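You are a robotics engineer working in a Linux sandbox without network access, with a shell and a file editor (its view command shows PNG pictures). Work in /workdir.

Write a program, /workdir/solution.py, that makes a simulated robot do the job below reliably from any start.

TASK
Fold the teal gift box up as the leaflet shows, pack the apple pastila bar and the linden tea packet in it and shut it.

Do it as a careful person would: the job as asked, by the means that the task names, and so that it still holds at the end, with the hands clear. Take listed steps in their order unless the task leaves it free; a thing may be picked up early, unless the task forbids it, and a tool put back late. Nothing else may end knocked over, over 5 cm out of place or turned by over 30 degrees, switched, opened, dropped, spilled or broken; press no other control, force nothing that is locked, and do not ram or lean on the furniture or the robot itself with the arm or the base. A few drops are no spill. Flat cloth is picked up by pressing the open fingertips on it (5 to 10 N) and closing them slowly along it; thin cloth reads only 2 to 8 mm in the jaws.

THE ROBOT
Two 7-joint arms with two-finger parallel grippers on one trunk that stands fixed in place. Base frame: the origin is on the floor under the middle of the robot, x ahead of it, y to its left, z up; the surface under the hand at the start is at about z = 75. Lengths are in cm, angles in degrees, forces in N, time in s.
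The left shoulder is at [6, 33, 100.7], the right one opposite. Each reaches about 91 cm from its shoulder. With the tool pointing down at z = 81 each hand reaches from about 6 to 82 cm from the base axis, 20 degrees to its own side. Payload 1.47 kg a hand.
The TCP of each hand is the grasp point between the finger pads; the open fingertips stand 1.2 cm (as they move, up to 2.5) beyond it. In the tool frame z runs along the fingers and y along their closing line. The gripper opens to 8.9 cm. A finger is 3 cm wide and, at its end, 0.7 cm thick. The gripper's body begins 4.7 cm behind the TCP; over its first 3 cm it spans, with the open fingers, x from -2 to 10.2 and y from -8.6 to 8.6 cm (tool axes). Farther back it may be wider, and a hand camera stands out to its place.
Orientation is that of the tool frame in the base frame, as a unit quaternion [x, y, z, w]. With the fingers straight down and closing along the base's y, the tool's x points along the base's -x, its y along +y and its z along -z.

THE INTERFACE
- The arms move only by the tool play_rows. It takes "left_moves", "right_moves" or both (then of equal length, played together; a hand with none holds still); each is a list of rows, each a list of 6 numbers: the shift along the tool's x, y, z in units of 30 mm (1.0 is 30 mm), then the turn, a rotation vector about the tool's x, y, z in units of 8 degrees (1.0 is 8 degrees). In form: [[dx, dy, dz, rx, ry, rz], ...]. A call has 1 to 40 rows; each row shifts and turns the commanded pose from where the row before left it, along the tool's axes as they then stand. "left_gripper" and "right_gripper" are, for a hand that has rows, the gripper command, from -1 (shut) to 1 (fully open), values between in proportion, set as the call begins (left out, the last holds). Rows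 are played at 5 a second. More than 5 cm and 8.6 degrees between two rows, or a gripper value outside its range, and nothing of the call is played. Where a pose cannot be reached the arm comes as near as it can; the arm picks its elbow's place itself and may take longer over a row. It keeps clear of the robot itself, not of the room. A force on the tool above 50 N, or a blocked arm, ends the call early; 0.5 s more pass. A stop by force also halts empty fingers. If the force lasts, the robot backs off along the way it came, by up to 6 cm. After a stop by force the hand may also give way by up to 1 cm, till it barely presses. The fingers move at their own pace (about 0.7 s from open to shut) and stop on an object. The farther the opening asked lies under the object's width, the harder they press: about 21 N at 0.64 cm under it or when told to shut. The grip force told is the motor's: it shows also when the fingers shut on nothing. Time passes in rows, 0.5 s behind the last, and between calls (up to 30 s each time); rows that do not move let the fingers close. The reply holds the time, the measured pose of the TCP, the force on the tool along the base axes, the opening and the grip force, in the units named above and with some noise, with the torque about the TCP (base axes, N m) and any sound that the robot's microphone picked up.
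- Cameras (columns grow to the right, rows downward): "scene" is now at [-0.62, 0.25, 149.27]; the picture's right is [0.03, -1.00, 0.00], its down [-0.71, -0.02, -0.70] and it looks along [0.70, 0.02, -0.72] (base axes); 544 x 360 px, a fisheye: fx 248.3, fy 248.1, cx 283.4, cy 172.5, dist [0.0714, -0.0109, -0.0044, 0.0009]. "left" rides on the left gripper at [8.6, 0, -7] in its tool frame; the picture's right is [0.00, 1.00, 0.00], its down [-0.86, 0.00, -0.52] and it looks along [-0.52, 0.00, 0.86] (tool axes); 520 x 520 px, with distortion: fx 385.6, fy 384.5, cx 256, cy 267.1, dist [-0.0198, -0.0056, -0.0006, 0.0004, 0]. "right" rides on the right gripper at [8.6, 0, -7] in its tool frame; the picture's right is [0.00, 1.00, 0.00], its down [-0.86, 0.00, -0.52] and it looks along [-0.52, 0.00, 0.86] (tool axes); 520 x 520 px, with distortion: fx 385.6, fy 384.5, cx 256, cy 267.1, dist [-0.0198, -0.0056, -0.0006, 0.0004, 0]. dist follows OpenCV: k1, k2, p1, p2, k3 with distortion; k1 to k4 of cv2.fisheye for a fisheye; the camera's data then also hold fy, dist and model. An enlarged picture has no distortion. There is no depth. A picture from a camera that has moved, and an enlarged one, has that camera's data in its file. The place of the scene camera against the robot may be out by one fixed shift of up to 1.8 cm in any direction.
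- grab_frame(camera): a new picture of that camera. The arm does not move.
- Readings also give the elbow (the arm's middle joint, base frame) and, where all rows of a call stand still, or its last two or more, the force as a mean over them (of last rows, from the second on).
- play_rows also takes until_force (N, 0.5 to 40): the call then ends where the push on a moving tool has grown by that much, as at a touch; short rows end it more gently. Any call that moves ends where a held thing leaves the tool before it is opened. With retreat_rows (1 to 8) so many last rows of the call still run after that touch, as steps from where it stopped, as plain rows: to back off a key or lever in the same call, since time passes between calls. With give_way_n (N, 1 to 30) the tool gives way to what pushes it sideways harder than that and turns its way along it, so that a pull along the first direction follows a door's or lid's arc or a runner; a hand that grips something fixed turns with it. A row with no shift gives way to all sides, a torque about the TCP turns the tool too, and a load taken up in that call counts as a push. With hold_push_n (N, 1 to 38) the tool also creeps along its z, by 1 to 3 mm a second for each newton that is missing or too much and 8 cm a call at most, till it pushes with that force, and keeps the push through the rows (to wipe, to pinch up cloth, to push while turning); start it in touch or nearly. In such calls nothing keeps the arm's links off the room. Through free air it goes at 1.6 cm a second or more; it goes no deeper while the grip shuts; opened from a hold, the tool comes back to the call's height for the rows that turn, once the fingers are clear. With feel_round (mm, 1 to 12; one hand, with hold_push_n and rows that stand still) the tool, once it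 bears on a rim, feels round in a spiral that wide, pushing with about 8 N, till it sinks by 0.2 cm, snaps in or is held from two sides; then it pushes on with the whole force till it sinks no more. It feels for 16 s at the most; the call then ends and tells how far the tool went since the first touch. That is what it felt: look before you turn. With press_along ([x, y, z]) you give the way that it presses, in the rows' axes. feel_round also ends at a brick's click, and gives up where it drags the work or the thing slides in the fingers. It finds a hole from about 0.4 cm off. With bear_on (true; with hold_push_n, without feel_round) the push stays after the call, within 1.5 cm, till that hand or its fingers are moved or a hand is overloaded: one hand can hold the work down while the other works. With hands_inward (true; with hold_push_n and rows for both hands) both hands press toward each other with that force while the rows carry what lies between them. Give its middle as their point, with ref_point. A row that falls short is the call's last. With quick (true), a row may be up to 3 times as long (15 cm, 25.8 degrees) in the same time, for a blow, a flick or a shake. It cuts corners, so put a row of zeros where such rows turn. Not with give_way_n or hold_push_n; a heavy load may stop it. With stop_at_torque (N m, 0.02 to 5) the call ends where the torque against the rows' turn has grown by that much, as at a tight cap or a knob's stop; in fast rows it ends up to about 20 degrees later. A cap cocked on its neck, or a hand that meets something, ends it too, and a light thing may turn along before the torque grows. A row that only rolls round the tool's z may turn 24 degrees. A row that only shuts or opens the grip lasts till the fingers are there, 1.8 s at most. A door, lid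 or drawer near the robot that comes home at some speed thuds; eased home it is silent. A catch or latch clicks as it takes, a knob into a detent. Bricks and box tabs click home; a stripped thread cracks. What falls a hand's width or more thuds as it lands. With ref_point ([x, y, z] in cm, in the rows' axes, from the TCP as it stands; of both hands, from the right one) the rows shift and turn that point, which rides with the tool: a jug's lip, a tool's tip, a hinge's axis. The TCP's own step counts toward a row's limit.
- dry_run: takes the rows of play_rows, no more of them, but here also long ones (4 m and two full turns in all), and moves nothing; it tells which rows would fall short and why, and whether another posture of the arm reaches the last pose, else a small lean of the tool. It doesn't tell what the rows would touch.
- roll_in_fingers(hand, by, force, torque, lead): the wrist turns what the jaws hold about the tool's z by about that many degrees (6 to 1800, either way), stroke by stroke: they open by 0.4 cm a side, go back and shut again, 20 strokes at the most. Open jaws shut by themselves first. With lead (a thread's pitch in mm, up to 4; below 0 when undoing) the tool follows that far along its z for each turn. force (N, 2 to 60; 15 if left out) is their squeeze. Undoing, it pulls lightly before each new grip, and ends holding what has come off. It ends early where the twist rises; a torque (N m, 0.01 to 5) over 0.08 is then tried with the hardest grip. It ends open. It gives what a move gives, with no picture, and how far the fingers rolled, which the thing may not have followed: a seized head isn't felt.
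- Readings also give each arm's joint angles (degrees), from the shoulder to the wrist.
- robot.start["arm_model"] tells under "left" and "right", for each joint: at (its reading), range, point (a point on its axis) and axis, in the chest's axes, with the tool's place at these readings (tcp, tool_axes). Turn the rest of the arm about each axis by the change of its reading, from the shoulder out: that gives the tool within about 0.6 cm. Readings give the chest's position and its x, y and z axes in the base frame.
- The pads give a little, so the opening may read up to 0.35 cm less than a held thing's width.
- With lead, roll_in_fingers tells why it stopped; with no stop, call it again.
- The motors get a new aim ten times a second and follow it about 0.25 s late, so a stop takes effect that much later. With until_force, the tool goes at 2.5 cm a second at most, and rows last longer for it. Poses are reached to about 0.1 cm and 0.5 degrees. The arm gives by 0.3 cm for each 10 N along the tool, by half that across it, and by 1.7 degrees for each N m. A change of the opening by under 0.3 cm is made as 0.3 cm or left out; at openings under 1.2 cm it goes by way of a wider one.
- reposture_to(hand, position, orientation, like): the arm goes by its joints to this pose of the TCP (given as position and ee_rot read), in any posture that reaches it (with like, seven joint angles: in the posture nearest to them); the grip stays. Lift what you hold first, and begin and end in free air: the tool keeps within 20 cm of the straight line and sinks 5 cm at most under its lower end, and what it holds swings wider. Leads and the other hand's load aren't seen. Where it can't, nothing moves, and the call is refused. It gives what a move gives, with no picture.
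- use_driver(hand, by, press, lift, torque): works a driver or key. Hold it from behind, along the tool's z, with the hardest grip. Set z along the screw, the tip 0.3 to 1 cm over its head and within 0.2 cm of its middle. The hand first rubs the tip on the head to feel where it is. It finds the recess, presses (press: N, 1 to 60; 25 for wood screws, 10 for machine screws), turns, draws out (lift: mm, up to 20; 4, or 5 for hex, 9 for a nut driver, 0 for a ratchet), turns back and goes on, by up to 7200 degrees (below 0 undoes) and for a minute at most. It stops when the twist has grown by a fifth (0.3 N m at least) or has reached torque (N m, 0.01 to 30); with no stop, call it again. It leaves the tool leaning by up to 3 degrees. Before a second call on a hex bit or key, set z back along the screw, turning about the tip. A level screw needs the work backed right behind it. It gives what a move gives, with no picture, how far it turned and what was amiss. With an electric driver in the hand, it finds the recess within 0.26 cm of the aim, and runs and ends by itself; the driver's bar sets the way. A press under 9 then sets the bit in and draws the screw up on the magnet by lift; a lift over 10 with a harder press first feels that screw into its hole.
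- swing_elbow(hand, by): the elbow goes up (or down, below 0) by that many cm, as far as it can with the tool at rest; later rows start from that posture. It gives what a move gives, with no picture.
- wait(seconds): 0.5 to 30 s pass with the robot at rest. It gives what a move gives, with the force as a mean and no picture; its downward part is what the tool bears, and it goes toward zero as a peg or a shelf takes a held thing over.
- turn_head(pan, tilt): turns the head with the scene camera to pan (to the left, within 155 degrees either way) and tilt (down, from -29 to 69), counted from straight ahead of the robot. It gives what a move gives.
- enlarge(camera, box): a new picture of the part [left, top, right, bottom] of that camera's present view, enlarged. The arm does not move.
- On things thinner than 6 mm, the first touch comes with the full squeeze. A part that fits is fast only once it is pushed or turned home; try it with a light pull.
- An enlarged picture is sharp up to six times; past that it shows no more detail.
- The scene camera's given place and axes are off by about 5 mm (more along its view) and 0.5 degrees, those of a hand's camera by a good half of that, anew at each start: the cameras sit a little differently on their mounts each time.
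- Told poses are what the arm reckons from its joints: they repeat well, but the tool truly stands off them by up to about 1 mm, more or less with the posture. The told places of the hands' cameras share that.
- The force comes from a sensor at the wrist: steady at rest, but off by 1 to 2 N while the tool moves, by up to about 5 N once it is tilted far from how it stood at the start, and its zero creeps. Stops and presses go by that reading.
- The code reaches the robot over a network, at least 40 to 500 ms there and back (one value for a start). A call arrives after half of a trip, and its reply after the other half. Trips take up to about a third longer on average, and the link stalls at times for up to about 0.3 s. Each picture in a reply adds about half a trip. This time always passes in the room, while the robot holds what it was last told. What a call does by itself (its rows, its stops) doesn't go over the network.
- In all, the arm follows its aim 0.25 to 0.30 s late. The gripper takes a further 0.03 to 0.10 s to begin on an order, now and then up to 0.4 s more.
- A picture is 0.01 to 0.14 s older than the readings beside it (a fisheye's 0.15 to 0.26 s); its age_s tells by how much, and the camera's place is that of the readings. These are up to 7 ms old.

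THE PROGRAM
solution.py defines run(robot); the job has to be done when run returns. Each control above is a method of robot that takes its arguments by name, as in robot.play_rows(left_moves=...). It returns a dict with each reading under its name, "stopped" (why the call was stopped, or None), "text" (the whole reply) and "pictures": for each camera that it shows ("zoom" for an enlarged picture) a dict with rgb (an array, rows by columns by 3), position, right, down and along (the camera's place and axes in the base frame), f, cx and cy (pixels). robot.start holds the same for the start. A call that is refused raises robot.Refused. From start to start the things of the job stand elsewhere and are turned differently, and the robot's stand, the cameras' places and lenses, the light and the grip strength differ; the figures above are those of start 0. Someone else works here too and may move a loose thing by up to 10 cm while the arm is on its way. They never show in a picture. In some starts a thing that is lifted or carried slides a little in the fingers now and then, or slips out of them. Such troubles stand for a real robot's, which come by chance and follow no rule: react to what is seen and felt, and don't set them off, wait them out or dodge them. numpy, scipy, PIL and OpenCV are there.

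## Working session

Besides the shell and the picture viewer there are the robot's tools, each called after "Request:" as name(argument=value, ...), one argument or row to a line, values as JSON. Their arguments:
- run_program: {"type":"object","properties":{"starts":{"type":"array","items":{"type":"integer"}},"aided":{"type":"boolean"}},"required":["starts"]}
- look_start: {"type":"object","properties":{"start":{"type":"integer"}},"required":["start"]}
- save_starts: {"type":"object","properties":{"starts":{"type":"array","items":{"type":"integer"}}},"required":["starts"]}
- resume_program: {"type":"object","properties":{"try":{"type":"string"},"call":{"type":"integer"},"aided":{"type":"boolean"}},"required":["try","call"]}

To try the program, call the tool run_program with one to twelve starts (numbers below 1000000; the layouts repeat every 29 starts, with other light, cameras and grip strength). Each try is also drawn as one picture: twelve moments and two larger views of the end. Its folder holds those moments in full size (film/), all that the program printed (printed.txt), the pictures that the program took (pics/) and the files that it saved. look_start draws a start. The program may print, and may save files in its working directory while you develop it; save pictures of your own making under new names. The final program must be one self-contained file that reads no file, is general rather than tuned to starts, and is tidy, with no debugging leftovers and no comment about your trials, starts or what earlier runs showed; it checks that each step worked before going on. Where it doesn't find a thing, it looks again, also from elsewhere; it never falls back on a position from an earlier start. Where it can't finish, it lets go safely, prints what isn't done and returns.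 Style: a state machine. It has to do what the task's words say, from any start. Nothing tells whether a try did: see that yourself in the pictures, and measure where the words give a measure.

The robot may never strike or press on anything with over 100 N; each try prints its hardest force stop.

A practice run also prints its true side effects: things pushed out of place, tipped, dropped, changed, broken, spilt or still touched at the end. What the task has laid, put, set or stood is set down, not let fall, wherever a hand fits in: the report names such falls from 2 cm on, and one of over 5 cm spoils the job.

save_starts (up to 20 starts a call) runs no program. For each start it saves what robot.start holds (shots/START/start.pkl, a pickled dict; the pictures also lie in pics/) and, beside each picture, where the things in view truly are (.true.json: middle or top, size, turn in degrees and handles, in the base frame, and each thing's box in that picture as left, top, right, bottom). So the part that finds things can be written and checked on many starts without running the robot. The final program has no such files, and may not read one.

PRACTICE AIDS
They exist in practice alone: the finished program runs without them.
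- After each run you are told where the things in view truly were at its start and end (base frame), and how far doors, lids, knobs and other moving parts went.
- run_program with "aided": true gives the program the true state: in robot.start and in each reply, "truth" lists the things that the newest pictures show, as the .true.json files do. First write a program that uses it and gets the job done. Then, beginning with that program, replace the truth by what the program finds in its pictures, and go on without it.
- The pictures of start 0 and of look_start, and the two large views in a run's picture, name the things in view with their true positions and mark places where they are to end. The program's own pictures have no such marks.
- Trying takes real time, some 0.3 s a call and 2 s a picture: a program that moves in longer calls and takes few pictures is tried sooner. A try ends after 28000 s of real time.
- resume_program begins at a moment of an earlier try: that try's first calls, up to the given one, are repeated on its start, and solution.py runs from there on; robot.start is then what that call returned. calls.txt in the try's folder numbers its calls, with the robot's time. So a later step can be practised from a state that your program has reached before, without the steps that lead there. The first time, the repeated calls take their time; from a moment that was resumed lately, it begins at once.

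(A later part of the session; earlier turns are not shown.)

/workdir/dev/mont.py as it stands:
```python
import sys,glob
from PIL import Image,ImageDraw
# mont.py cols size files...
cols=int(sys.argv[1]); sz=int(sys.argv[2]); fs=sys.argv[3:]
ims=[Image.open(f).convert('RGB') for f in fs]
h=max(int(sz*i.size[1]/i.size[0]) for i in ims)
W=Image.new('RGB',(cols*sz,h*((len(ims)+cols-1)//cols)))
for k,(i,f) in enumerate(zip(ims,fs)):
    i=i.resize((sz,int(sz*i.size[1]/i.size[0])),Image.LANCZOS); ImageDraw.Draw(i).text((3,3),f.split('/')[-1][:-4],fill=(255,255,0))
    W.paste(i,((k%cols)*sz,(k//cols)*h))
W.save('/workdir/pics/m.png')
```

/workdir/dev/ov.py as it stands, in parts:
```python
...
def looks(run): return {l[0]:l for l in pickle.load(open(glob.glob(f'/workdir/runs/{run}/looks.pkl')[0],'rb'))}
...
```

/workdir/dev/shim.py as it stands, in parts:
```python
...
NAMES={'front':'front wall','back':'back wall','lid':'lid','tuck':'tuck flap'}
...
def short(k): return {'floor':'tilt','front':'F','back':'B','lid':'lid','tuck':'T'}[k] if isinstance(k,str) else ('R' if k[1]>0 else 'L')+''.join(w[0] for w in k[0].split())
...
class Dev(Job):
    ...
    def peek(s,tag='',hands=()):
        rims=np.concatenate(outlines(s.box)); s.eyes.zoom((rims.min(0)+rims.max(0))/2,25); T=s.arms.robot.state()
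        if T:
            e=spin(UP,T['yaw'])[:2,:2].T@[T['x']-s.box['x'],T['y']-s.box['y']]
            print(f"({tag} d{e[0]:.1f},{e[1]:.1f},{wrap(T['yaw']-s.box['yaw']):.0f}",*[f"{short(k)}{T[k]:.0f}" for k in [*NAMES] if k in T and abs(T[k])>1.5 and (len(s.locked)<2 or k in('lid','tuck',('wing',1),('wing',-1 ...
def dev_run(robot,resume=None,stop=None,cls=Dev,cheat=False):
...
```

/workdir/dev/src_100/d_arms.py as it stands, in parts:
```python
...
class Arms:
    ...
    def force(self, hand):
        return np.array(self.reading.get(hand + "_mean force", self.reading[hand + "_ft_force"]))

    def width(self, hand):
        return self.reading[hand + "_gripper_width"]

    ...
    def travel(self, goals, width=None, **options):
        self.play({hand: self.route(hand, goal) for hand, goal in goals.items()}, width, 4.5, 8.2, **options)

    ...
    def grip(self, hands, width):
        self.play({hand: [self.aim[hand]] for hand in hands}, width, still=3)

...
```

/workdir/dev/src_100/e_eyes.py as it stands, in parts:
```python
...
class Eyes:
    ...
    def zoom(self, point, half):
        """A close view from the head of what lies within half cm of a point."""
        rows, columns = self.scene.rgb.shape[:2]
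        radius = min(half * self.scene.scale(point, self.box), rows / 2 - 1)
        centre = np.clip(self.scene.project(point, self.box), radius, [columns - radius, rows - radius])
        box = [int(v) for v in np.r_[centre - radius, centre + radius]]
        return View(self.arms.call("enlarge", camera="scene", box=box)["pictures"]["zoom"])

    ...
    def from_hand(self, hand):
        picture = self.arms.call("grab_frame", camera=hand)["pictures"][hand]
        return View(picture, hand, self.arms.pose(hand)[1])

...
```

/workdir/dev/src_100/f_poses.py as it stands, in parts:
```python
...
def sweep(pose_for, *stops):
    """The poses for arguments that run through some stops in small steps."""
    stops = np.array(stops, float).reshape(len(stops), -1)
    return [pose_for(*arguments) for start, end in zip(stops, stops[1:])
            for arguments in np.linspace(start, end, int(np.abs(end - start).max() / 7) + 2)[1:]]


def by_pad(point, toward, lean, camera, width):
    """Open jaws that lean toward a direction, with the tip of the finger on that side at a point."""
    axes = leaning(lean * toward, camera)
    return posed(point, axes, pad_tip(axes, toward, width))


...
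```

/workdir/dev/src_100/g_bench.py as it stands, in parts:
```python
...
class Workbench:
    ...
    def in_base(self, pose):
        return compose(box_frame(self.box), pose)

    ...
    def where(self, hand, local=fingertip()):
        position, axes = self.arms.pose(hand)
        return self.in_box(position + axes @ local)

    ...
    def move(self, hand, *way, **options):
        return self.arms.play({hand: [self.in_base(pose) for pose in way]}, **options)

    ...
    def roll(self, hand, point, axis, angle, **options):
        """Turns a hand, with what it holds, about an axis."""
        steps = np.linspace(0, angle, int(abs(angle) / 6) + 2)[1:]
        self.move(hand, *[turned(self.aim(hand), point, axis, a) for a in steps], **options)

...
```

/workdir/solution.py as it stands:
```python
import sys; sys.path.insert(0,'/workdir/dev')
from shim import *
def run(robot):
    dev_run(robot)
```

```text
truly, at the end (base frame, cm): teal gift box middle [51.7, -0.4, 75.1], turned 86.0 degrees; apple pastila bar middle [51.4, -0.3, 78.0], turned -94.0 degrees; teal gift box inside top [51.3, -0.4, 75.3], turned 86.0 degrees; linden tea packet middle [51.6, -0.3, 76.2], turned 177.0 degrees; scrap tray middle [53.5, 69.5, 76.4], turned -90.0 degrees
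truly, parts that move: teal gift box right wall top turns from 90 (shut) to 0 (open) degrees: 0 at the start, 0 to 98.8 on the way, 89.4 at the end; teal gift box right inner wall turns from 90 (shut) to 0 (open) degrees: 0 at the start, 0 to 110.3 on the way, 89.9 at the end; teal gift box right back ear turns from 90 (shut) to 0 (open) degrees: 0 at the start, -14.2 to 152.6 on the way, 89.5 at the end; teal gift box right outer wall turns from 90 (shut) to 0 (open) degrees: -0 at the start, -0 to 90.5 on the way, 89.6 at the end; teal gift box left front ear turns from 90 (shut) to 0 (open) degrees: -0 at the start, -35.1 to 156.5 on the way, 89.5 at the end; teal gift box right lid wing turns from 90 (shut) to 0 (open) degrees: 0 at the start, 0 to 172 on the way, 103.3 at the end; teal gift box right front ear turns from 90 (shut) to 0 (open) degrees: -0 at the start, -35.1 to 156.5 on the way, 89.5 at the end; teal gift box front wall turns from 90 (shut) to 0 (open) degrees: 0 at the start, 0 to 150.2 on the way, 89.2 at the end

#0 survey F0 B0 L0: <6 a0.98 e1.16,0.62,-0.5> 
#15 make_room F0 B0 L0: 
#42 raise_front F0 B0 L0: 
#73 crease_front F90 B0 L0: <81 a0.92 Lfe-8/-17> 
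#81 raise_back F82 B0 L0: <90 a0.94 tilt5.2/5> 
#101 crease_back F87 B35 L2: [104 stop: row 39 (left hand): the force on the tool passed its limit ] Trouble in creasing the back wall: the move was stopped: stopped in row 39 (left hand): the force on the tool passed its limit at 50 N (the readings are from after the stop); the commanded pose is now the measured one.

#112 recover F87 B35 L2: 
#117 raise_back F86 B65 L-17: 
#132 crease_back F87 B64 L-17: [140 stop: left tool] <142 a0.85 Lbe-8/-1> 
#142 fold_ears F87 B79 L-28: [152 left hand out of: row 1] 
#175 fold_ears F89 B72 L-28: 
#197 lock_sides F88 B73 L-28: w0.93 [232 heard click, click] 
#234 lock_sides F89 B89 L-28: <240 a0.85 e0.01,-0.28,-0.3> w0.93 [263 heard click, click] 
#266 pack F89 B89 L-28: Trouble in packing the tea and the bar: the right hand does not hold the linden tea packet.

#278 recover F89 B89 L-28: 
#279 pack F89 B89 L-28: slide -0.38 [-0.2   0.06  1.81] 0 [299 right hand out on: row 1] yellow at [ 0.2 -0.1  0.3] true [-0.1 -0.1  1.2] 0 True 
#300 pack F89 B89 L-28: slide 0.23 [0.19 0.02 2.06] 0 [322 left hand out of: row 1] red at [0.  0.2 2.1] true [-0.1  0.3  3. ] 0 True 
#323 crease_wings F89 B89 L-28: w0.81 w0.81 <358 a0.89 lid22/18> 
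#358 shut_lid F89 B89 L22: [375 stop: left tool] 
#380 press_lid F89 B89 L85: The box is folded, packed and shut.
real 3263s
```

```bash
cd /workdir; cat dev/ov.py; sed -n 98,112p runs/100_start45/calls.txt; ls runs/100_start45/film runs/100_start45/pics | head -80; cat runs/080*/solution.py | head -60
```

```text
import sys,json,glob,time; sys.path.insert(0,'/workdir/dev')
from shim import *
def overlay(v,st,S=1.5):
    e=Edges(v,st).search(.4); im=cv2.resize(np.uint8(v.rgb[...,::-1]),None,fx=S,fy=S,interpolation=cv2.INTER_CUBIC)
    for p,f,g,u in zip(e.pixels,e.found,e.gap,e.unhidden):
        cv2.circle(im,tuple(int(round((c+.5)*S-.5)) for c in p),2,(0,255,0) if f and abs(g)<.2*e.scale else (0,0,255) if u else (255,0,255),-1)
    return im
def looks(run): return {l[0]:l for l in pickle.load(open(glob.glob(f'/workdir/runs/{run}/looks.pkl')[0],'rb'))}
def sheet(ims,cols=3,size=500):
    ims=[cv2.resize(i,(size,size),interpolation=cv2.INTER_AREA) for i in ims]; ims+=[np.zeros_like(ims[0])]*(-len(ims)%cols)
    cv2.imwrite('/workdir/pics/m.png',np.vstack([np.hstack(ims[i:i+cols]) for i in range(0,len(ims),cols)]))
if __name__=='__main__':
    ims=[]
    for a in sys.argv[1:]:
        run,ns=a.split(':'); L=looks(run)
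        for n in ns.split(','): l=L[int(n)]; ims.append(overlay(View(l[1]),l[4]))
    sheet(ims,min(3,len(ims)))
98 182.8 s play_rows
99 185.1 s play_rows
100 185.2 s enlarge
101 187.4 s play_rows
102 189.8 s play_rows
103 198.4 s play_rows
104 199.8 s play_rows
105 201.4 s play_rows
106 203.2 s play_rows
107 207.2 s play_rows
108 209.0 s play_rows
109 210.6 s play_rows
110 212.4 s play_rows
111 215.6 s play_rows
112 215.7 s enlarge
runs/100_start45/film:
00_0s.png
01_25s.png
02_60s.png
03_83s.png
04_126s.png
05_183s.png
06_243s.png
07_342s.png
08_474s.png
09_557s.png
10_658s.png
11_735s.png

runs/100_start45/pics:
000_left.json
000_left.png
000_right.json
000_right.png
000_scene.json
000_scene.png
005_scene.json
005_scene.png
006_zoom.json
006_zoom.png
007_zoom.json
007_zoom.png
009_right.json
009_right.png
012_right.json
012_right.png
014_right.json
014_right.png
017_zoom.json
017_zoom.png
018_scene.json
018_scene.png
019_zoom.json
019_zoom.png
020_zoom.json
020_zoom.png
021_scene.json
021_scene.png
023_right.json
023_right.png
036_zoom.json
036_zoom.png
037_scene.json
037_scene.png
039_left.json
039_left.png
052_zoom.json
052_zoom.png
054_zoom.json
054_zoom.png
058_zoom.json
058_zoom.png
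077_zoom.json
077_zoom.png
089_zoom.json
089_zoom.png
091_zoom.json
091_zoom.png
099_zoom.json
099_zoom.png
102_zoom.json
102_zoom.png
106_zoom.json
106_zoom.png
110_zoom.json
110_zoom.png
124_zoom.json
124_zoom.png
138_zoom.json
138_zoom.png
139_zoom.json
139_zoom.png
140_scene.json
140_scene.png
141_zoom.json
import sys; sys.path.insert(0,'/workdir/dev')
from shim import *
def run(robot):
    s=dev_job(robot,'073_start3/job_137*',92); s.side=1; s.eyes.doubts={}
    s.box['z']=75.0
    hand, holder = s.helper, s.carrier
    push = partial(behind_back_wall, camera=s.side * EX)
    s.move(hand, *sweep(push, (20, 24, 65), (20, 82, 60), (4.8, 84, 50)), step=1.5)
    for i in range(4):
        print('\n',s.where(holder,fingertip(5)),s.force(holder).round(0),s.arms.width(holder),end=' ')
        try:
            s.move(hand, *sweep(push, (4.8, 84, 50), (4.8, 160, 45)), step=1.5); s.arms.wait(3)
        except Failed as e: print(s.arms.reading['text'][:1500]); break
        s.peek('end',(hand,holder))
        s.move(hand, *sweep(push, (4.8, 140, 45), (4.8, 74, 50)), step=1.5)
```

View /workdir/runs/100_start41/film.png

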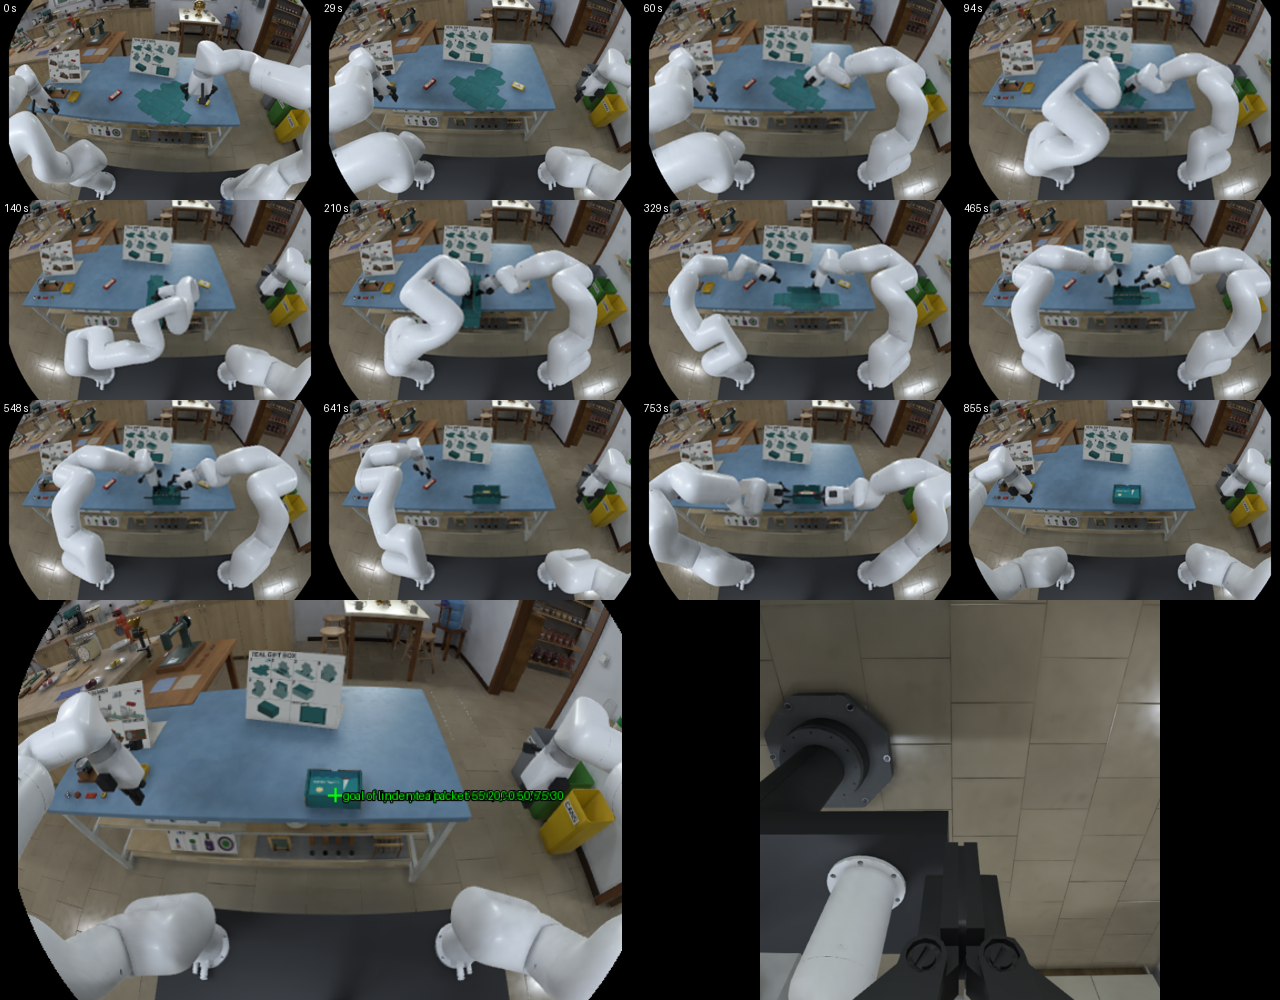

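```bash
cd /workdir; python3 - <<'EOF'
import sys; sys.path.insert(0,'dev')
from ov import *
L=looks('100_start41'); print(list(L))
for n,l in L.items():
    if 190<n<230: print(n, {short(k):round(l[4][k]) for k in NAMES}, {short(k):round(l[5][k]) for k in NAMES if l[5] and k in l[5]}, [round(l[4][k]-l[5][k],2) for k in('x','y','yaw')] if l[5] else None)
EOF
python3 dev/ov.py 100_start41:113,134,163,194,200,225
```

```text
[6, 32, 34, 37, 54, 63, 65, 71, 73, 77, 80, 91, 101, 103, 106, 113, 115, 119, 134, 137, 141, 156, 160, 163, 194, 197, 200, 225, 232, 235, 262, 263, 272, 283, 284, 298, 299, 308, 313, 321, 322, 324, 328, 342, 356, 379, 385]
194 {'F': 89, 'B': 89, 'lid': -21, 'T': 0, 'Rfe': 89, 'Rbe': 89, 'Ro': 89, 'Rt': 93, 'Ri': 87, 'Rw': 0, 'Lfe': 89, 'Lbe': 89, 'Lo': 0, 'Lt': 0, 'Li': 0, 'Lw': 0} {'B': 88, 'lid': -28, 'Rfe': 90, 'Rbe': 90, 'Ro': 90, 'Rt': 90, 'Ri': 90, 'Rw': 0, 'Lfe': 90, 'Lbe': 89, 'Lo': 0, 'Lw': 0} [np.float64(0.01), np.float64(-0.04), np.float64(-0.35)]
197 {'F': 89, 'B': 89, 'lid': -21, 'T': 0, 'Rfe': 89, 'Rbe': 89, 'Ro': 89, 'Rt': 93, 'Ri': 87, 'Rw': 0, 'Lfe': 89, 'Lbe': 89, 'Lo': 0, 'Lt': 0, 'Li': 0, 'Lw': 0} {'F': 90, 'B': 88, 'lid': -28, 'Rfe': 90, 'Rbe': 90, 'Ro': 90, 'Rt': 90, 'Ri': 90, 'Rw': 0, 'Lt': 0, 'Li': 0, 'Lw': 0} [np.float64(0.05), np.float64(0.03), np.float64(-0.19)]
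200 {'F': 91, 'B': 89, 'lid': -21, 'T': 0, 'Rfe': 89, 'Rbe': 89, 'Ro': 89, 'Rt': 93, 'Ri': 87, 'Rw': 0, 'Lfe': 89, 'Lbe': 89, 'Lo': 0, 'Lt': 0, 'Li': 0, 'Lw': 0} {'F': 90, 'B': 88, 'Rfe': 90, 'Rbe': 90, 'Ro': 90, 'Rt': 90, 'Ri': 90, 'Rw': 0, 'Lfe': 90, 'Lt': 0, 'Li': 0, 'Lw': 0} [np.float64(0.11), np.float64(0.01), np.float64(-0.26)]
225 {'F': 91, 'B': 89, 'lid': -21, 'T': 0, 'Rfe': 89, 'Rbe': 89, 'Ro': 90, 'Rt': 76, 'Ri': 90, 'Rw': 0, 'Lfe': 89, 'Lbe': 89, 'Lo': 0, 'Lt': 1, 'Li': 1, 'Lw': 0} {'Rw': 0, 'Li': 0, 'Lw': 0} [np.float64(0.05), np.float64(0.11), np.float64(-0.8)]
```

View /workdir/pics/m.png

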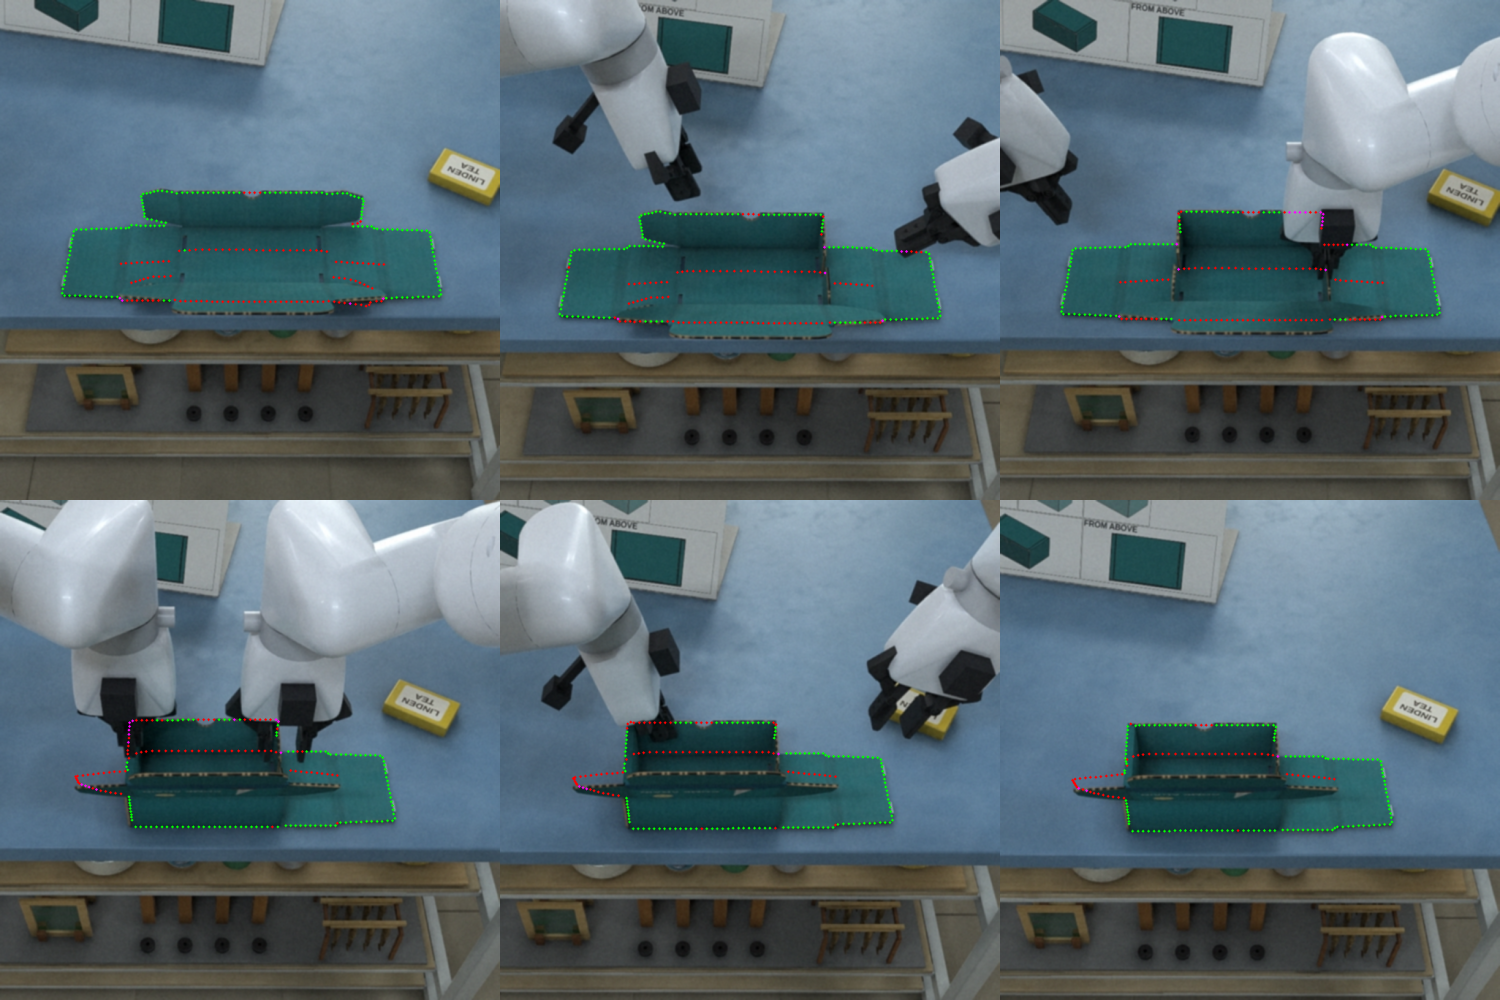

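```bash
cd /workdir; sed -n 194,215p runs/100_start41/calls.txt | tr '\n' ';'; cat > solution.py <<'EOF'
import sys; sys.path.insert(0,'/workdir/dev')
from shim import *
class D(Dev):
    def crease_back(s):
        hand, holder, rest = s.helper, s.carrier, s.box["back"] + s.box["lid"] * 0.7
        push = partial(behind_back_wall, camera=s.side * EX)
        s.arms.grip([hand], 0)
        s.move(hand, push(28, rest - 6, 65), push(20, rest - 6, 65), step=2)
        s.move(hand, *sweep(push, (20, rest - 6, 65), (20, 82, 60), (4.8, 84, 50), (4.8, 125, 47)), step=1.5)
        s.peek('125',(hand,holder))
        for a in (132,138,143,147,151,155):
            try: s.move(hand, push(4.8,a,45), step=1.5, still=2)
            except Failed as e: print(s.arms.reading['text'][:1500]); 
            print(); s.peek(str(a),(hand,holder)); print(s.where(holder).round(2),s.where(hand,BALL).round(2),end=' ')
        s.eyes.zoom(s.in_base((8*UP,np.eye(3)))[0],14)
        s.eyes.from_hand(hand); s.eyes.from_hand(holder)
        raise Stop
class E(Dev):
    def bend_side(s, side):
        hand, holder, out = HAND[side], HAND[-side], side * EX
        def scoop(point): return by_pad(point, out, 52, -EY, SCOOP_WIDTH)
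        print('w',s.arms.width(holder),s.arms.reading[holder+'_grasp_force'])
        s.roll(holder, -SIDE_X * out, -side * EY, 8, still=2); s.peek('tipped',(holder,))
        print({k:(v['centre'],v.get('tilt')) for k,v in s.arms.robot.truth.items() if 'inner' in k})
        s.travel(hand, scoop(25 * out + 4 * UP), SCOOP_WIDTH)
        s.move(hand, scoop(25 * out + UP)); s.peek('before',(holder,hand))
        print({k:(v['centre'],v.get('tilt')) for k,v in s.arms.robot.truth.items() if 'inner' in k})
        s.move(hand, scoop(19.3 * out + UP), step=1.5); s.peek('under',(holder,hand))
        print({k:(v['centre'],v.get('tilt')) for k,v in s.arms.robot.truth.items() if 'inner' in k})
        s.roll(holder, -SIDE_X * out, -side * EY, -8); s.peek('down',(holder,hand))
        s.move(hand, *[scoop(SIDE_X * out + HALF_CARD * UP + 10.5 * ray(out, a)) for a in np.linspace(5, 45, 7)], step=1.5)
        s.peek('45',(holder,hand))
        raise Stop
def run(robot):
    if robot.start['clock']<250: dev_run(robot,resume='100_start45/job_100*',cls=D)
    else: dev_run(robot,resume='100_start41/job_194*',cls=E)
EOF
```

```text
194 439.9 s enlarge;195 442.7 s play_rows;196 446.1 s play_rows;197 446.3 s enlarge;198 450.2 s play_rows;199 452.2 s play_rows;200 452.4 s enlarge;201 454.4 s play_rows;202 457.1 s play_rows;203 459.9 s play_rows;204 461.2 s play_rows;205 464.9 s play_rows;206 467.9 s play_rows;207 470.7 s play_rows;208 472.3 s play_rows;209 474.5 s play_rows;210 480.0 s play_rows;211 484.2 s play_rows;212 486.5 s play_rows;213 488.3 s play_rows;214 490.3 s play_rows;215 492.3 s play_rows;
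```

Request:
resume_program(
  try="runs/100_start45",
  call=100,
  aided=true,
)

```text
start 45: the program ran to its end; ended at 205 s after 19 calls; force stops 0; side effects: gift is still touched; gift back is still touched; gift lid is still touched; picture: runs/101_start45/film.png
truly, at the start (base frame, cm): teal gift box middle [55.1, -9.2, 75.1], turned -34.0 degrees; apple pastila bar middle [57.6, 23.3, 75.9], turned 153.0 degrees; teal gift box inside top [55.3, -8.9, 75.3], turned -34.0 degrees; linden tea packet middle [55.4, -37.7, 75.9], turned -153.0 degrees; teal gift box left back ear middle [50.7, 3.8, 75.1], turned to 0.0 degrees (shut 90.0, open 0.0); teal gift box left lid wing middle [56.2, 10.5, 75.1], turned to 0.0 degrees (shut 90.0, open 0.0); teal gift box left inner wall middle [39.4, 1.3, 75.1], turned to 0.0 degrees (shut 90.0, open 0.0); teal gift box left wall top middle [42.2, -0.6, 75.1], turned to 0.0 degrees (shut 90.0, open 0.0); teal gift box left outer wall middle [45.1, -2.5, 75.1], turned to -0.0 degrees (shut 90.0, open 0.0); teal gift box back wall middle [59.8, -2.1, 75.1], turned to -0.0 degrees (shut 90.0, open 0.0); teal gift box lid middle [64.5, 4.8, 75.1], turned to -0.0 degrees (shut 90.0, open 0.0); teal gift box left front ear middle [41.3, -10.1, 75.1], turned to -0.0 degrees (shut 90.0, open 0.0); teal gift box tuck flap middle [69.0, 11.5, 75.1], turned to -0.0 degrees (shut 90.0, open 0.0); teal gift box front wall middle [50.3, -16.3, 75.1], turned to 0.0 degrees (shut 90.0, open 0.0); teal gift box right front ear middle [59.4, -22.3, 75.1], turned to -0.0 degrees (shut 90.0, open 0.0); teal gift box right lid wing middle [72.8, -0.7, 75.1], turned to 0.0 degrees (shut 90.0, open 0.0)
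truly, at the end (base frame, cm): teal gift box middle [46.6, -8.6, 75.1], turned 0.0 degrees; teal gift box inside top [46.6, -8.2, 75.3], turned 0.0 degrees; teal gift box back wall middle [46.6, -5.7, 77.1], turned to 142.4 degrees (shut 90.0, open 0.0); teal gift box front wall middle [46.6, -14.2, 78.3], turned to 86.7 degrees (shut 90.0, open 0.0); teal gift box lid middle [46.6, -7.8, 84.2], turned to -56.5 degrees (shut 90.0, open 0.0); teal gift box right back ear middle [57.4, -5.2, 77.5], turned to -15.7 degrees (shut 90.0, open 0.0); teal gift box left back ear middle [35.9, -5.1, 77.5], turned to -15.7 degrees (shut 90.0, open 0.0); teal gift box right front ear middle [57.4, -14.7, 78.1], turned to -12.6 degrees (shut 90.0, open 0.0); teal gift box right lid wing middle [56.7, -7.9, 84.2], turned to 0.4 degrees (shut 90.0, open 0.0); teal gift box left lid wing middle [36.6, -7.7, 84.2], turned to 0.1 degrees (shut 90.0, open 0.0); teal gift box left front ear middle [35.8, -14.6, 78.1], turned to -12.6 degrees (shut 90.0, open 0.0); teal gift box right outer wall middle [58.6, -8.7, 75.2], turned to 0.0 degrees (shut 90.0, open 0.0); teal gift box left outer wall middle [34.6, -8.5, 75.2], turned to 0.0 degrees (shut 90.0, open 0.0); teal gift box tuck flap middle [46.6, -7.3, 92.2], turned to 1.1 degrees (shut 90.0, open 0.0); teal gift box right wall top middle [62.1, -8.7, 75.2], turned to 0.0 degrees (shut 90.0, open 0.0); teal gift box left wall top middle [31.1, -8.5, 75.2], turned to -0.0 degrees (shut 90.0, open 0.0)
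truly, parts that move: teal gift box left back ear turns from 90 (shut) to 0 (open) degrees: 0 at the start, -15.7 to 0.1 on the way, -15.7 at the end; teal gift box left lid wing turns from 90 (shut) to 0 (open) degrees: 0 at the start, 0 to 0.1 on the way, 0.1 at the end; teal gift box left inner wall turns from 90 (shut) to 0 (open) degrees: 0 at the start, 0 to 0 on the way, -0 at the end; teal gift box left wall top turns from 90 (shut) to 0 (open) degrees: 0 at the start, 0 to 0 on the way, -0 at the end; teal gift box left outer wall turns from 90 (shut) to 0 (open) degrees: -0 at the start, -0 to 0.8 on the way, 0 at the end; teal gift box back wall turns from 90 (shut) to 0 (open) degrees: -0 at the start, -0.2 to 142.4 on the way, 142.4 at the end; teal gift box lid turns from 90 (shut) to 0 (open) degrees: -0 at the start, -56.5 to 3.8 on the way, -56.5 at the end; teal gift box left front ear turns from 90 (shut) to 0 (open) degrees: -0 at the start, -35.3 to -0 on the way, -12.6 at the end

#100 crease_back F87 B35 L1: (125 d0.0,-0.1,-0 F87 B116 lid-12 Rfe-13 Lfe-13  l[-2. 10.  2.] r[-6. -5. 23.]) 
(132 d0.0,-0.1,-0 F87 B121 lid-22 Rfe-13 Lfe-13  l[-3. 12.  3.] r[-5. -5. 22.]) [ 0.35 -1.58  0.74] [0.14 3.94 4.61] 
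(138 d0.0,-0.1,-0 F87 B128 lid-33 Rfe-13 Lfe-13  l[-3. 12.  4.] r[-5. -5. 22.]) [ 0.35 -1.58  0.74] [0.16 3.49 4.35] 
(143 d0.0,-0.1,-0 F87 B134 lid-43 Rfe-13 Lfe-13  l[-3. 12.  3.] r[-5. -5. 22.]) [ 0.35 -1.58  0.74] [0.16 3.12 4.06] 
(147 d0.1,-0.1,-0 F87 B136 lid-47 Rfe-13 Rbe-3 Lfe-13 Lbe-3  l[-3. 13.  6.] r[-4. -6. 22.]) [ 0.41 -1.64  0.76] [0.2  2.89 3.96] 
(151 d0.1,-0.1,-0 F87 B139 lid-52 Rfe-13 Rbe-8 Lfe-13 Lbe-8  l[-4. 15.  8.] r[-4. -6. 22.]) [ 0.41 -1.64  0.76] [0.2  2.73 3.82] 
(155 d0.1,-0.2,-0 F87 B142 lid-56 Rfe-13 Rbe-15 Lfe-13 Lbe-15  l[-4. 16. 10.] r[-4. -6. 22.]) [ 0.43 -1.68  0.76] [0.24 2.55 3.63] real 79s
```

Request:
resume_program(
  try="runs/100_start41",
  call=194,
  aided=true,
)

```text
start 41: the program ran to its end; ended at 464 s after 17 calls; force stops 0; side effects: gift front is still touched; picture: runs/102_start41/film.png
truly, at the start (base frame, cm): teal gift box middle [60.7, 7.2, 75.1], turned -123.0 degrees; apple pastila bar middle [67.4, 42.7, 75.9], turned 148.0 degrees; teal gift box inside top [61.0, 7.0, 75.3], turned -123.0 degrees; linden tea packet middle [64.8, -23.1, 75.9], turned 59.0 degrees; teal gift box right inner wall middle [50.4, -8.7, 75.1], turned to 0.0 degrees (shut 90.0, open 0.0); teal gift box right wall top middle [52.3, -5.8, 75.1], turned to 0.0 degrees (shut 90.0, open 0.0); teal gift box right outer wall middle [54.1, -2.9, 75.1], turned to -0.0 degrees (shut 90.0, open 0.0); teal gift box right front ear middle [47.7, 2.6, 75.1], turned to -0.0 degrees (shut 90.0, open 0.0); teal gift box right back ear middle [61.8, -6.5, 75.1], turned to 0.0 degrees (shut 90.0, open 0.0); teal gift box right lid wing middle [69.5, -10.4, 75.1], turned to 0.0 degrees (shut 90.0, open 0.0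); teal gift box front wall middle [53.5, 11.8, 75.1], turned to 0.0 degrees (shut 90.0, open 0.0); teal gift box back wall middle [67.9, 2.6, 75.1], turned to -0.0 degrees (shut 90.0, open 0.0); teal gift box lid middle [74.9, -2.0, 75.1], turned to -0.0 degrees (shut 90.0, open 0.0); scrap tray middle [63.5, 79.5, 76.4], turned -90.0 degrees; teal gift box left front ear middle [59.5, 20.9, 75.1], turned to -0.0 degrees (shut 90.0, open 0.0); teal gift box left outer wall middle [67.2, 17.3, 75.1], turned to -0.0 degrees (shut 90.0, open 0.0)
truly, at the end (base frame, cm): teal gift box middle [54.8, -0.4, 75.2], turned 91.0 degrees; apple pastila bar middle [67.4, 42.7, 75.9], turned 148.0 degrees; teal gift box inside top [54.4, -0.4, 75.4], turned 91.0 degrees; linden tea packet middle [67.0, -28.0, 75.9], turned 59.0 degrees; teal gift box right wall top middle [54.7, 8.2, 81.5], turned to 89.2 degrees (shut 90.0, open 0.0); teal gift box front wall middle [60.2, -0.2, 78.3], turned to 90.3 degrees (shut 90.0, open 0.0); teal gift box right inner wall middle [54.7, 7.8, 78.4], turned to 90.2 degrees (shut 90.0, open 0.0); teal gift box right outer wall middle [54.7, 8.5, 78.4], turned to 89.6 degrees (shut 90.0, open 0.0); teal gift box right back ear middle [51.6, 8.1, 78.4], turned to 89.5 degrees (shut 90.0, open 0.0); teal gift box left lid wing middle [46.9, -10.5, 86.2], turned to 0.0 degrees (shut 90.0, open 0.0); teal gift box left wall top middle [55.1, -15.8, 75.3], turned to -0.3 degrees (shut 90.0, open 0.0); teal gift box left back ear middle [51.9, -8.9, 78.4], turned to 90.3 degrees (shut 90.0, open 0.0); teal gift box left front ear middle [58.0, -8.8, 78.2], turned to 89.5 degrees (shut 90.0, open 0.0); teal gift box left inner wall middle [55.2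, -19.3, 75.2], turned to -0.3 degrees (shut 90.0, open 0.0); teal gift box left outer wall middle [55.1, -12.4, 75.2], turned to 0.3 degrees (shut 90.0, open 0.0); teal gift box back wall middle [49.4, -0.5, 78.5], turned to 88.1 degrees (shut 90.0, open 0.0)
truly, parts that move: teal gift box right inner wall turns from 90 (shut) to 0 (open) degrees: 0 at the start, 0 to 110.6 on the way, 90.2 at the end; teal gift box right wall top turns from 90 (shut) to 0 (open) degrees: 0 at the start, 0 to 98.6 on the way, 89.2 at the end; teal gift box right outer wall turns from 90 (shut) to 0 (open) degrees: -0 at the start, -0.3 to 90.5 on the way, 89.6 at the end; teal gift box right front ear turns from 90 (shut) to 0 (open) degrees: -0 at the start, -33.8 to 157 on the way, 89.5 at the end; teal gift box right back ear turns from 90 (shut) to 0 (open) degrees: 0 at the start, -9.1 to 155.1 on the way, 89.5 at the end; teal gift box right lid wing turns from 90 (shut) to 0 (open) degrees: 0 at the start, 0 to 0.3 on the way, 0.3 at the end; teal gift box front wall turns from 90 (shut) to 0 (open) degrees: 0 at the start, 0 to 149.9 on the way, 90.3 at the end; teal gift box back wall turns from 90 (shut) to 0 (open) degrees: -0 at the start, -0.1 to 139.3 on the way, 88.1 at the end

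#194 lock_sides F89 B89 L-21: w 0.28 25.1
(tipped d0.6,0.2,0 F90 B88 Rfe90 Rbe90 Ro90 Rt89 Ri90 Lfe90 t1 l[ 1. -0.  0.]) {'right inner wall': ([54.5, 8.5, 78.4], None), 'left inner wall': ([55.0, -18.5, 75.2], None)}
(before d0.6,0.2,0 F90 B88 Rfe90 Rbe90 Ro90 Rt89 Ri90 Lfe90 t1 l[ 1. -1. -0.] r[ 0. -1. -0.]) {'right inner wall': ([54.4, 8.5, 78.4], None), 'left inner wall': ([55.0, -18.5, 75.3], None)}
(under d0.6,0.2,0 F90 B88 Rfe90 Rbe90 Ro90 Rt89 Ri90 Lfe90 Lbe90 t1 l[ 1. -1.  0.] r[ 0. -0. -0.]) {'right inner wall': ([54.4, 8.5, 78.4], None), 'left inner wall': ([55.0, -18.5, 75.2], None)}
(down d-0.1,0.0,0 F90 B88 Rfe90 Rbe90 Ro90 Rt89 Ri90 Lfe90 Lbe90 t1 l[2. 0. 9.] r[ 0. -0. -0.]) (45 d-0.2,0.0,0 F90 Rfe90 Rbe90 Ro90 Rt89 Ri90 Lfe90 Lbe90 t1 l[2. 0. 9.] r[ 0. -1. -0.]) real 106s
```

```bash
cd /workdir
cat > solution.py <<'EOF'
import sys; sys.path.insert(0,'/workdir/dev')
from shim import *
class D(Dev):
    def crease_back(s):
        hand, holder, rest = s.helper, s.carrier, s.box["back"] + s.box["lid"] * 0.7
        push = partial(behind_back_wall, camera=s.side * EX)
        s.arms.grip([hand], 0)
        s.move(hand, push(28, rest - 6, 65), push(20, rest - 6, 65), step=2)
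        print(s.where(holder).round(2),s.force(holder).round(0))
        try: s.move(hand, *sweep(push, (20, rest - 6, 65), (20, 82, 60), (4.8, 84, 50), (4.8, 155, 45)), step=1.5)
        except Failed as e: pass
        print(s.arms.reading['text'][:1800])
        s.peek('end',(hand,holder)); print(s.where(holder).round(2),s.where(hand,BALL).round(2),end=' ')
        s.eyes.zoom(s.in_base((8*UP,np.eye(3)))[0],14)
        s.eyes.from_hand(hand); s.eyes.from_hand(holder)
        raise Stop
def run(robot):
    dev_run(robot,resume='100_start45/job_100*',cls=D)
EOF
```

```text
(no output)
```

Request:
resume_program(
  try="runs/100_start45",
  call=100,
  aided=true,
)

```text
start 45: the program ran to its end; ended at 199 s after 7 calls; force stops 0; side effects: gift is still touched; gift back is still touched; gift lid is still touched; picture: runs/103_start45/film.png
truly, at the start (base frame, cm): teal gift box middle [55.1, -9.2, 75.1], turned -34.0 degrees; apple pastila bar middle [57.6, 23.3, 75.9], turned 153.0 degrees; teal gift box inside top [55.3, -8.9, 75.3], turned -34.0 degrees; linden tea packet middle [55.4, -37.7, 75.9], turned -153.0 degrees; teal gift box left back ear middle [50.7, 3.8, 75.1], turned to 0.0 degrees (shut 90.0, open 0.0); teal gift box left lid wing middle [56.2, 10.5, 75.1], turned to 0.0 degrees (shut 90.0, open 0.0); teal gift box left inner wall middle [39.4, 1.3, 75.1], turned to 0.0 degrees (shut 90.0, open 0.0); teal gift box left wall top middle [42.2, -0.6, 75.1], turned to 0.0 degrees (shut 90.0, open 0.0); teal gift box left outer wall middle [45.1, -2.5, 75.1], turned to -0.0 degrees (shut 90.0, open 0.0); teal gift box back wall middle [59.8, -2.1, 75.1], turned to -0.0 degrees (shut 90.0, open 0.0);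 teal gift box lid middle [64.5, 4.8, 75.1], turned to -0.0 degrees (shut 90.0, open 0.0); teal gift box left front ear middle [41.3, -10.1, 75.1], turned to -0.0 degrees (shut 90.0, open 0.0); teal gift box tuck flap middle [69.0, 11.5, 75.1], turned to -0.0 degrees (shut 90.0, open 0.0); teal gift box front wall middle [50.3, -16.3, 75.1], turned to 0.0 degrees (shut 90.0, open 0.0); teal gift box right front ear middle [59.4, -22.3, 75.1], turned to -0.0 degrees (shut 90.0, open 0.0); teal gift box right lid wing middle [72.8, -0.7, 75.1], turned to 0.0 degrees (shut 90.0, open 0.0)
truly, at the end (base frame, cm): teal gift box middle [46.6, -8.7, 75.1], turned 0.0 degrees; teal gift box inside top [46.6, -8.3, 75.3], turned 0.0 degrees; teal gift box back wall middle [46.6, -5.8, 77.2], turned to 140.6 degrees (shut 90.0, open 0.0); teal gift box front wall middle [46.6, -14.3, 78.3], turned to 86.7 degrees (shut 90.0, open 0.0); teal gift box lid middle [46.6, -7.8, 84.4], turned to -54.7 degrees (shut 90.0, open 0.0); teal gift box right back ear middle [57.5, -5.4, 77.4], turned to -11.4 degrees (shut 90.0, open 0.0); teal gift box left back ear middle [35.8, -5.3, 77.4], turned to -11.4 degrees (shut 90.0, open 0.0); teal gift box right front ear middle [57.4, -14.9, 78.1], turned to -12.6 degrees (shut 90.0, open 0.0); teal gift box right lid wing middle [56.7, -7.9, 84.4], turned to 0.4 degrees (shut 90.0, open 0.0); teal gift box left lid wing middle [36.6, -7.8, 84.4], turned to 0.1 degrees (shut 90.0, open 0.0); teal gift box left front ear middle [35.8, -14.8, 78.1], turned to -12.6 degrees (shut 90.0, open 0.0); teal gift box right outer wall middle [58.6, -8.8, 75.2], turned to 0.1 degrees (shut 90.0, open 0.0); teal gift box left outer wall middle [34.6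, -8.7, 75.2], turned to 0.0 degrees (shut 90.0, open 0.0); teal gift box tuck flap middle [46.6, -7.3, 92.4], turned to 1.0 degrees (shut 90.0, open 0.0); teal gift box right wall top middle [62.1, -8.8, 75.2], turned to 0.0 degrees (shut 90.0, open 0.0); teal gift box left wall top middle [31.1, -8.7, 75.2], turned to -0.0 degrees (shut 90.0, open 0.0)
truly, parts that move: teal gift box left back ear turns from 90 (shut) to 0 (open) degrees: 0 at the start, -11.4 to 0.1 on the way, -11.4 at the end; teal gift box left lid wing turns from 90 (shut) to 0 (open) degrees: 0 at the start, 0 to 0.1 on the way, 0.1 at the end; teal gift box left inner wall turns from 90 (shut) to 0 (open) degrees: 0 at the start, 0 to 0 on the way, 0 at the end; teal gift box left wall top turns from 90 (shut) to 0 (open) degrees: 0 at the start, 0 to 0 on the way, -0 at the end; teal gift box left outer wall turns from 90 (shut) to 0 (open) degrees: -0 at the start, -0 to 0.7 on the way, 0 at the end; teal gift box back wall turns from 90 (shut) to 0 (open) degrees: -0 at the start, -0 to 140.6 on the way, 140.6 at the end; teal gift box lid turns from 90 (shut) to 0 (open) degrees: -0 at the start, -54.7 to 0.7 on the way, -54.7 at the end; teal gift box left front ear turns from 90 (shut) to 0 (open) degrees: -0 at the start, -12.6 to -0 on the way, -12.6 at the end

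#100 crease_back F87 B35 L1: [ 0.19 -1.47  0.73] [-7. -2. 22.]
clock: 198.1
left_position: [46.74, -4.91, 79.74]
left_ee_rot: [0.924, 0.001, 0.001, 0.382]
left_ft_force: [-3.5, 14.7, 11.2]
left_moment: [0.08, 0.12, -0.04]
left_gripper_width: 0.0
left_grasp_force: 22.2
left_joint angles: [9.7, 27.5, 27.4, 122.6, 76.1, 25.5, -37.1]
left_elbow: [23.0, 27.6, 124.61]
right_position: [46.93, -10.77, 78.06]
right_ee_rot: [-0.698, 0.702, 0.099, 0.1]
right_ft_force: [-3.4, -6.5, 21.2]
right_still pressing with: 22
right_moment: [-0.16, 0.25, -0.03]
right_gripper_width: 2.6
right_grasp_force: 2.6
right_joint angles: [-1.2, 17.0, 25.9, 135.3, 18.8, 23.8, 96.6]
right_elbow: [19.09, -31.02, 127.3]
left joints allow a turn about the tool's z of: [240.0, -210.0]
chest position: [-0.05, 0.03, 100.68]
chest axes: [[1.0, 0.0, 0.0006], [0.0, 1.0, -0.0003], [-0.0006, 0.0003, 1.0]]
head pan, tilt: [0.0, 51.9]
(end d0.2,-0.3,-0 F87 B140 lid-54 Rfe-13 Rbe-9 Lfe-13 Lbe-9  l[-4. 15. 11.] r[-3. -7. 21.]) [ 0.44 -1.7   0.75] [0.25 2.49 3.75] real 48s
```

```bash
cd /workdir; python3 - <<'EOF'
import sys; sys.path.insert(0,'dev')
from ov import *
for run,lo,hi in(('100_start45',99,143),('100_start32',99,143),('100_start35',89,103),('100_start39',100,115),('100_start47',100,113)):
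  L=looks(run); print(run)
  for n,l in L.items():
    if lo<n<hi: print(n, {short(k):round(l[5][k]) for k in NAMES if l[5] and k in l[5] and abs(l[5][k])>1.5}, [round(float(l[5][k]),2) for k in('x','y','yaw')] if l[5] else None,[round(float(l[4][k]-l[5][k]),2) for k in('x','y','z','yaw') if k in l[5]])
EOF
sed -n 101,113p runs/100_start32/calls.txt | tr '\n' ';'; echo;  sed -n 91,101p runs/100_start35/calls.txt | tr '\n' ';'; echo; sed -n 101,111p runs/100_start47/calls.txt | tr '\n' ';'; python3 dev/ov.py 100_start45:100,112 100_start32:101,113
```

```text
100_start45
100 {'F': 87, 'B': 35, 'Rfe': -13, 'Lfe': -13} [46.4, -8.3, 0.0] [0.09, -0.1, -0.02]
112 {'F': 87, 'Lfe': -13} [46.7, -9.0, 0.0] [-0.0, -0.07, -0.24]
118 {'F': 87, 'B': 64, 'lid': -18, 'Rfe': -13, 'Lfe': -13} [46.66, -9.0, -0.14] [0.02, -0.09, -0.15]
122 {'F': 90, 'B': 63, 'lid': -18, 'Rfe': -13, 'Lfe': -13} [46.62, -9.0, 0.0] [0.06, -0.09, -0.08]
131 {'F': 86, 'B': 62, 'lid': -18, 'Rfe': -13, 'Lfe': -13} [46.66, -8.92, 0.38] [0.03, -0.12, -0.37]
141 {'F': 86, 'B': 80, 'lid': -29, 'Rfe': -13, 'Rbe': -9, 'Lfe': -13, 'Lbe': -9} [46.96, -9.28, -0.38] [0.07, -0.06, 0.05]
100_start32
101 {'F': 86, 'B': 35, 'Rfe': -13, 'Lfe': -12} [46.46, 8.6, -179.86] [0.12, 0.05, 359.86]
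113 {'F': 86, 'Rfe': -13} [46.6, 9.2, -180.0] [0.07, 0.0, 360.14]
119 {'F': 86, 'B': 66, 'lid': -18, 'Rfe': -13} [46.64, 9.18, -179.62] [0.06, 0.03, 359.79]
123 {'F': 90, 'B': 65, 'lid': -18, 'Rfe': -13} [46.64, 9.22, -179.5] [0.05, 0.06, 359.83]
132 {'F': 86, 'B': 64, 'lid': -18, 'Rfe': -13} [46.66, 9.22, -179.62] [0.05, 0.0, 359.8]
142 {'F': 86, 'B': 79, 'lid': -28, 'Rfe': -13, 'Lfe': -12} [46.9, 9.58, -179.76] [0.07, 0.03, 359.78]
100_start35
91 {'F': 86, 'B': 36, 'Rfe': -16, 'Lfe': -12} [50.56, 8.3, 179.86] [-0.0, 0.1, 0.05]
101 {'F': 86, 'B': 80, 'lid': -31, 'Rfe': -16, 'Rbe': -8, 'Lfe': -12, 'Lbe': -8} [50.88, 9.0, 180.0] [-0.07, 0.06, -0.05]
100_start39
103 {'F': 86, 'B': 35, 'Rfe': -12, 'Lfe': -12} [46.72, 8.5, 180.0] [0.18, 0.03, -360.04]
113 {'F': 86, 'B': 80, 'lid': -31, 'Rfe': -12, 'Rbe': -10, 'Lfe': -12, 'Lbe': -10} [47.0, 9.1, -180.0] [0.12, -0.06, 0.13]
100_start47
101 {'F': 87, 'B': 36, 'Rfe': -16, 'Lfe': -12} [54.94, 8.4, -179.86] [0.07, 0.06, 359.92]
111 {'F': 87, 'B': 78, 'lid': -27, 'Rfe': -16, 'Lfe': -12} [55.26, 8.92, -179.62] [0.01, 0.06, 359.88]
101 198.5 s enlarge;102 200.8 s play_rows;103 204.1 s play_rows;104 212.8 s play_rows;105 214.2 s play_rows;106 216.7 s play_rows;107 218.6 s play_rows;108 221.9 s play_rows;109 224.2 s play_rows;110 225.8 s play_rows;111 227.7 s play_rows;112 231.0 s play_rows;113 231.1 s enlarge;
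91 167.8 s enlarge;92 170.2 s play_rows;93 172.6 s play_rows;94 181.5 s play_rows;95 182.3 s play_rows;96 192.9 s wait;97 196.0 s play_rows;98 198.2 s play_rows;99 200.8 s play_rows;100 202.6 s play_rows;101 202.6 s enlarge;
101 205.5 s enlarge;102 208.0 s play_rows;103 210.6 s play_rows;104 219.2 s play_rows;105 229.8 s wait;106 233.1 s play_rows;107 235.4 s play_rows;108 239.2 s play_rows;109 240.2 s play_rows;110 242.0 s play_rows;111 242.2 s enlarge;
```

```bash
cd /workdir; ls runs/103_start45/pics; python3 dev/mont.py 3 520 $(ls runs/103_start45/pics/*.png | tail -3); cp pics/m.png pics/m2.png
```

```text
127_zoom.json
127_zoom.png
132_zoom.json
132_zoom.png
133_zoom.json
133_zoom.png
134_left.json
134_left.png
135_right.json
135_right.png
```

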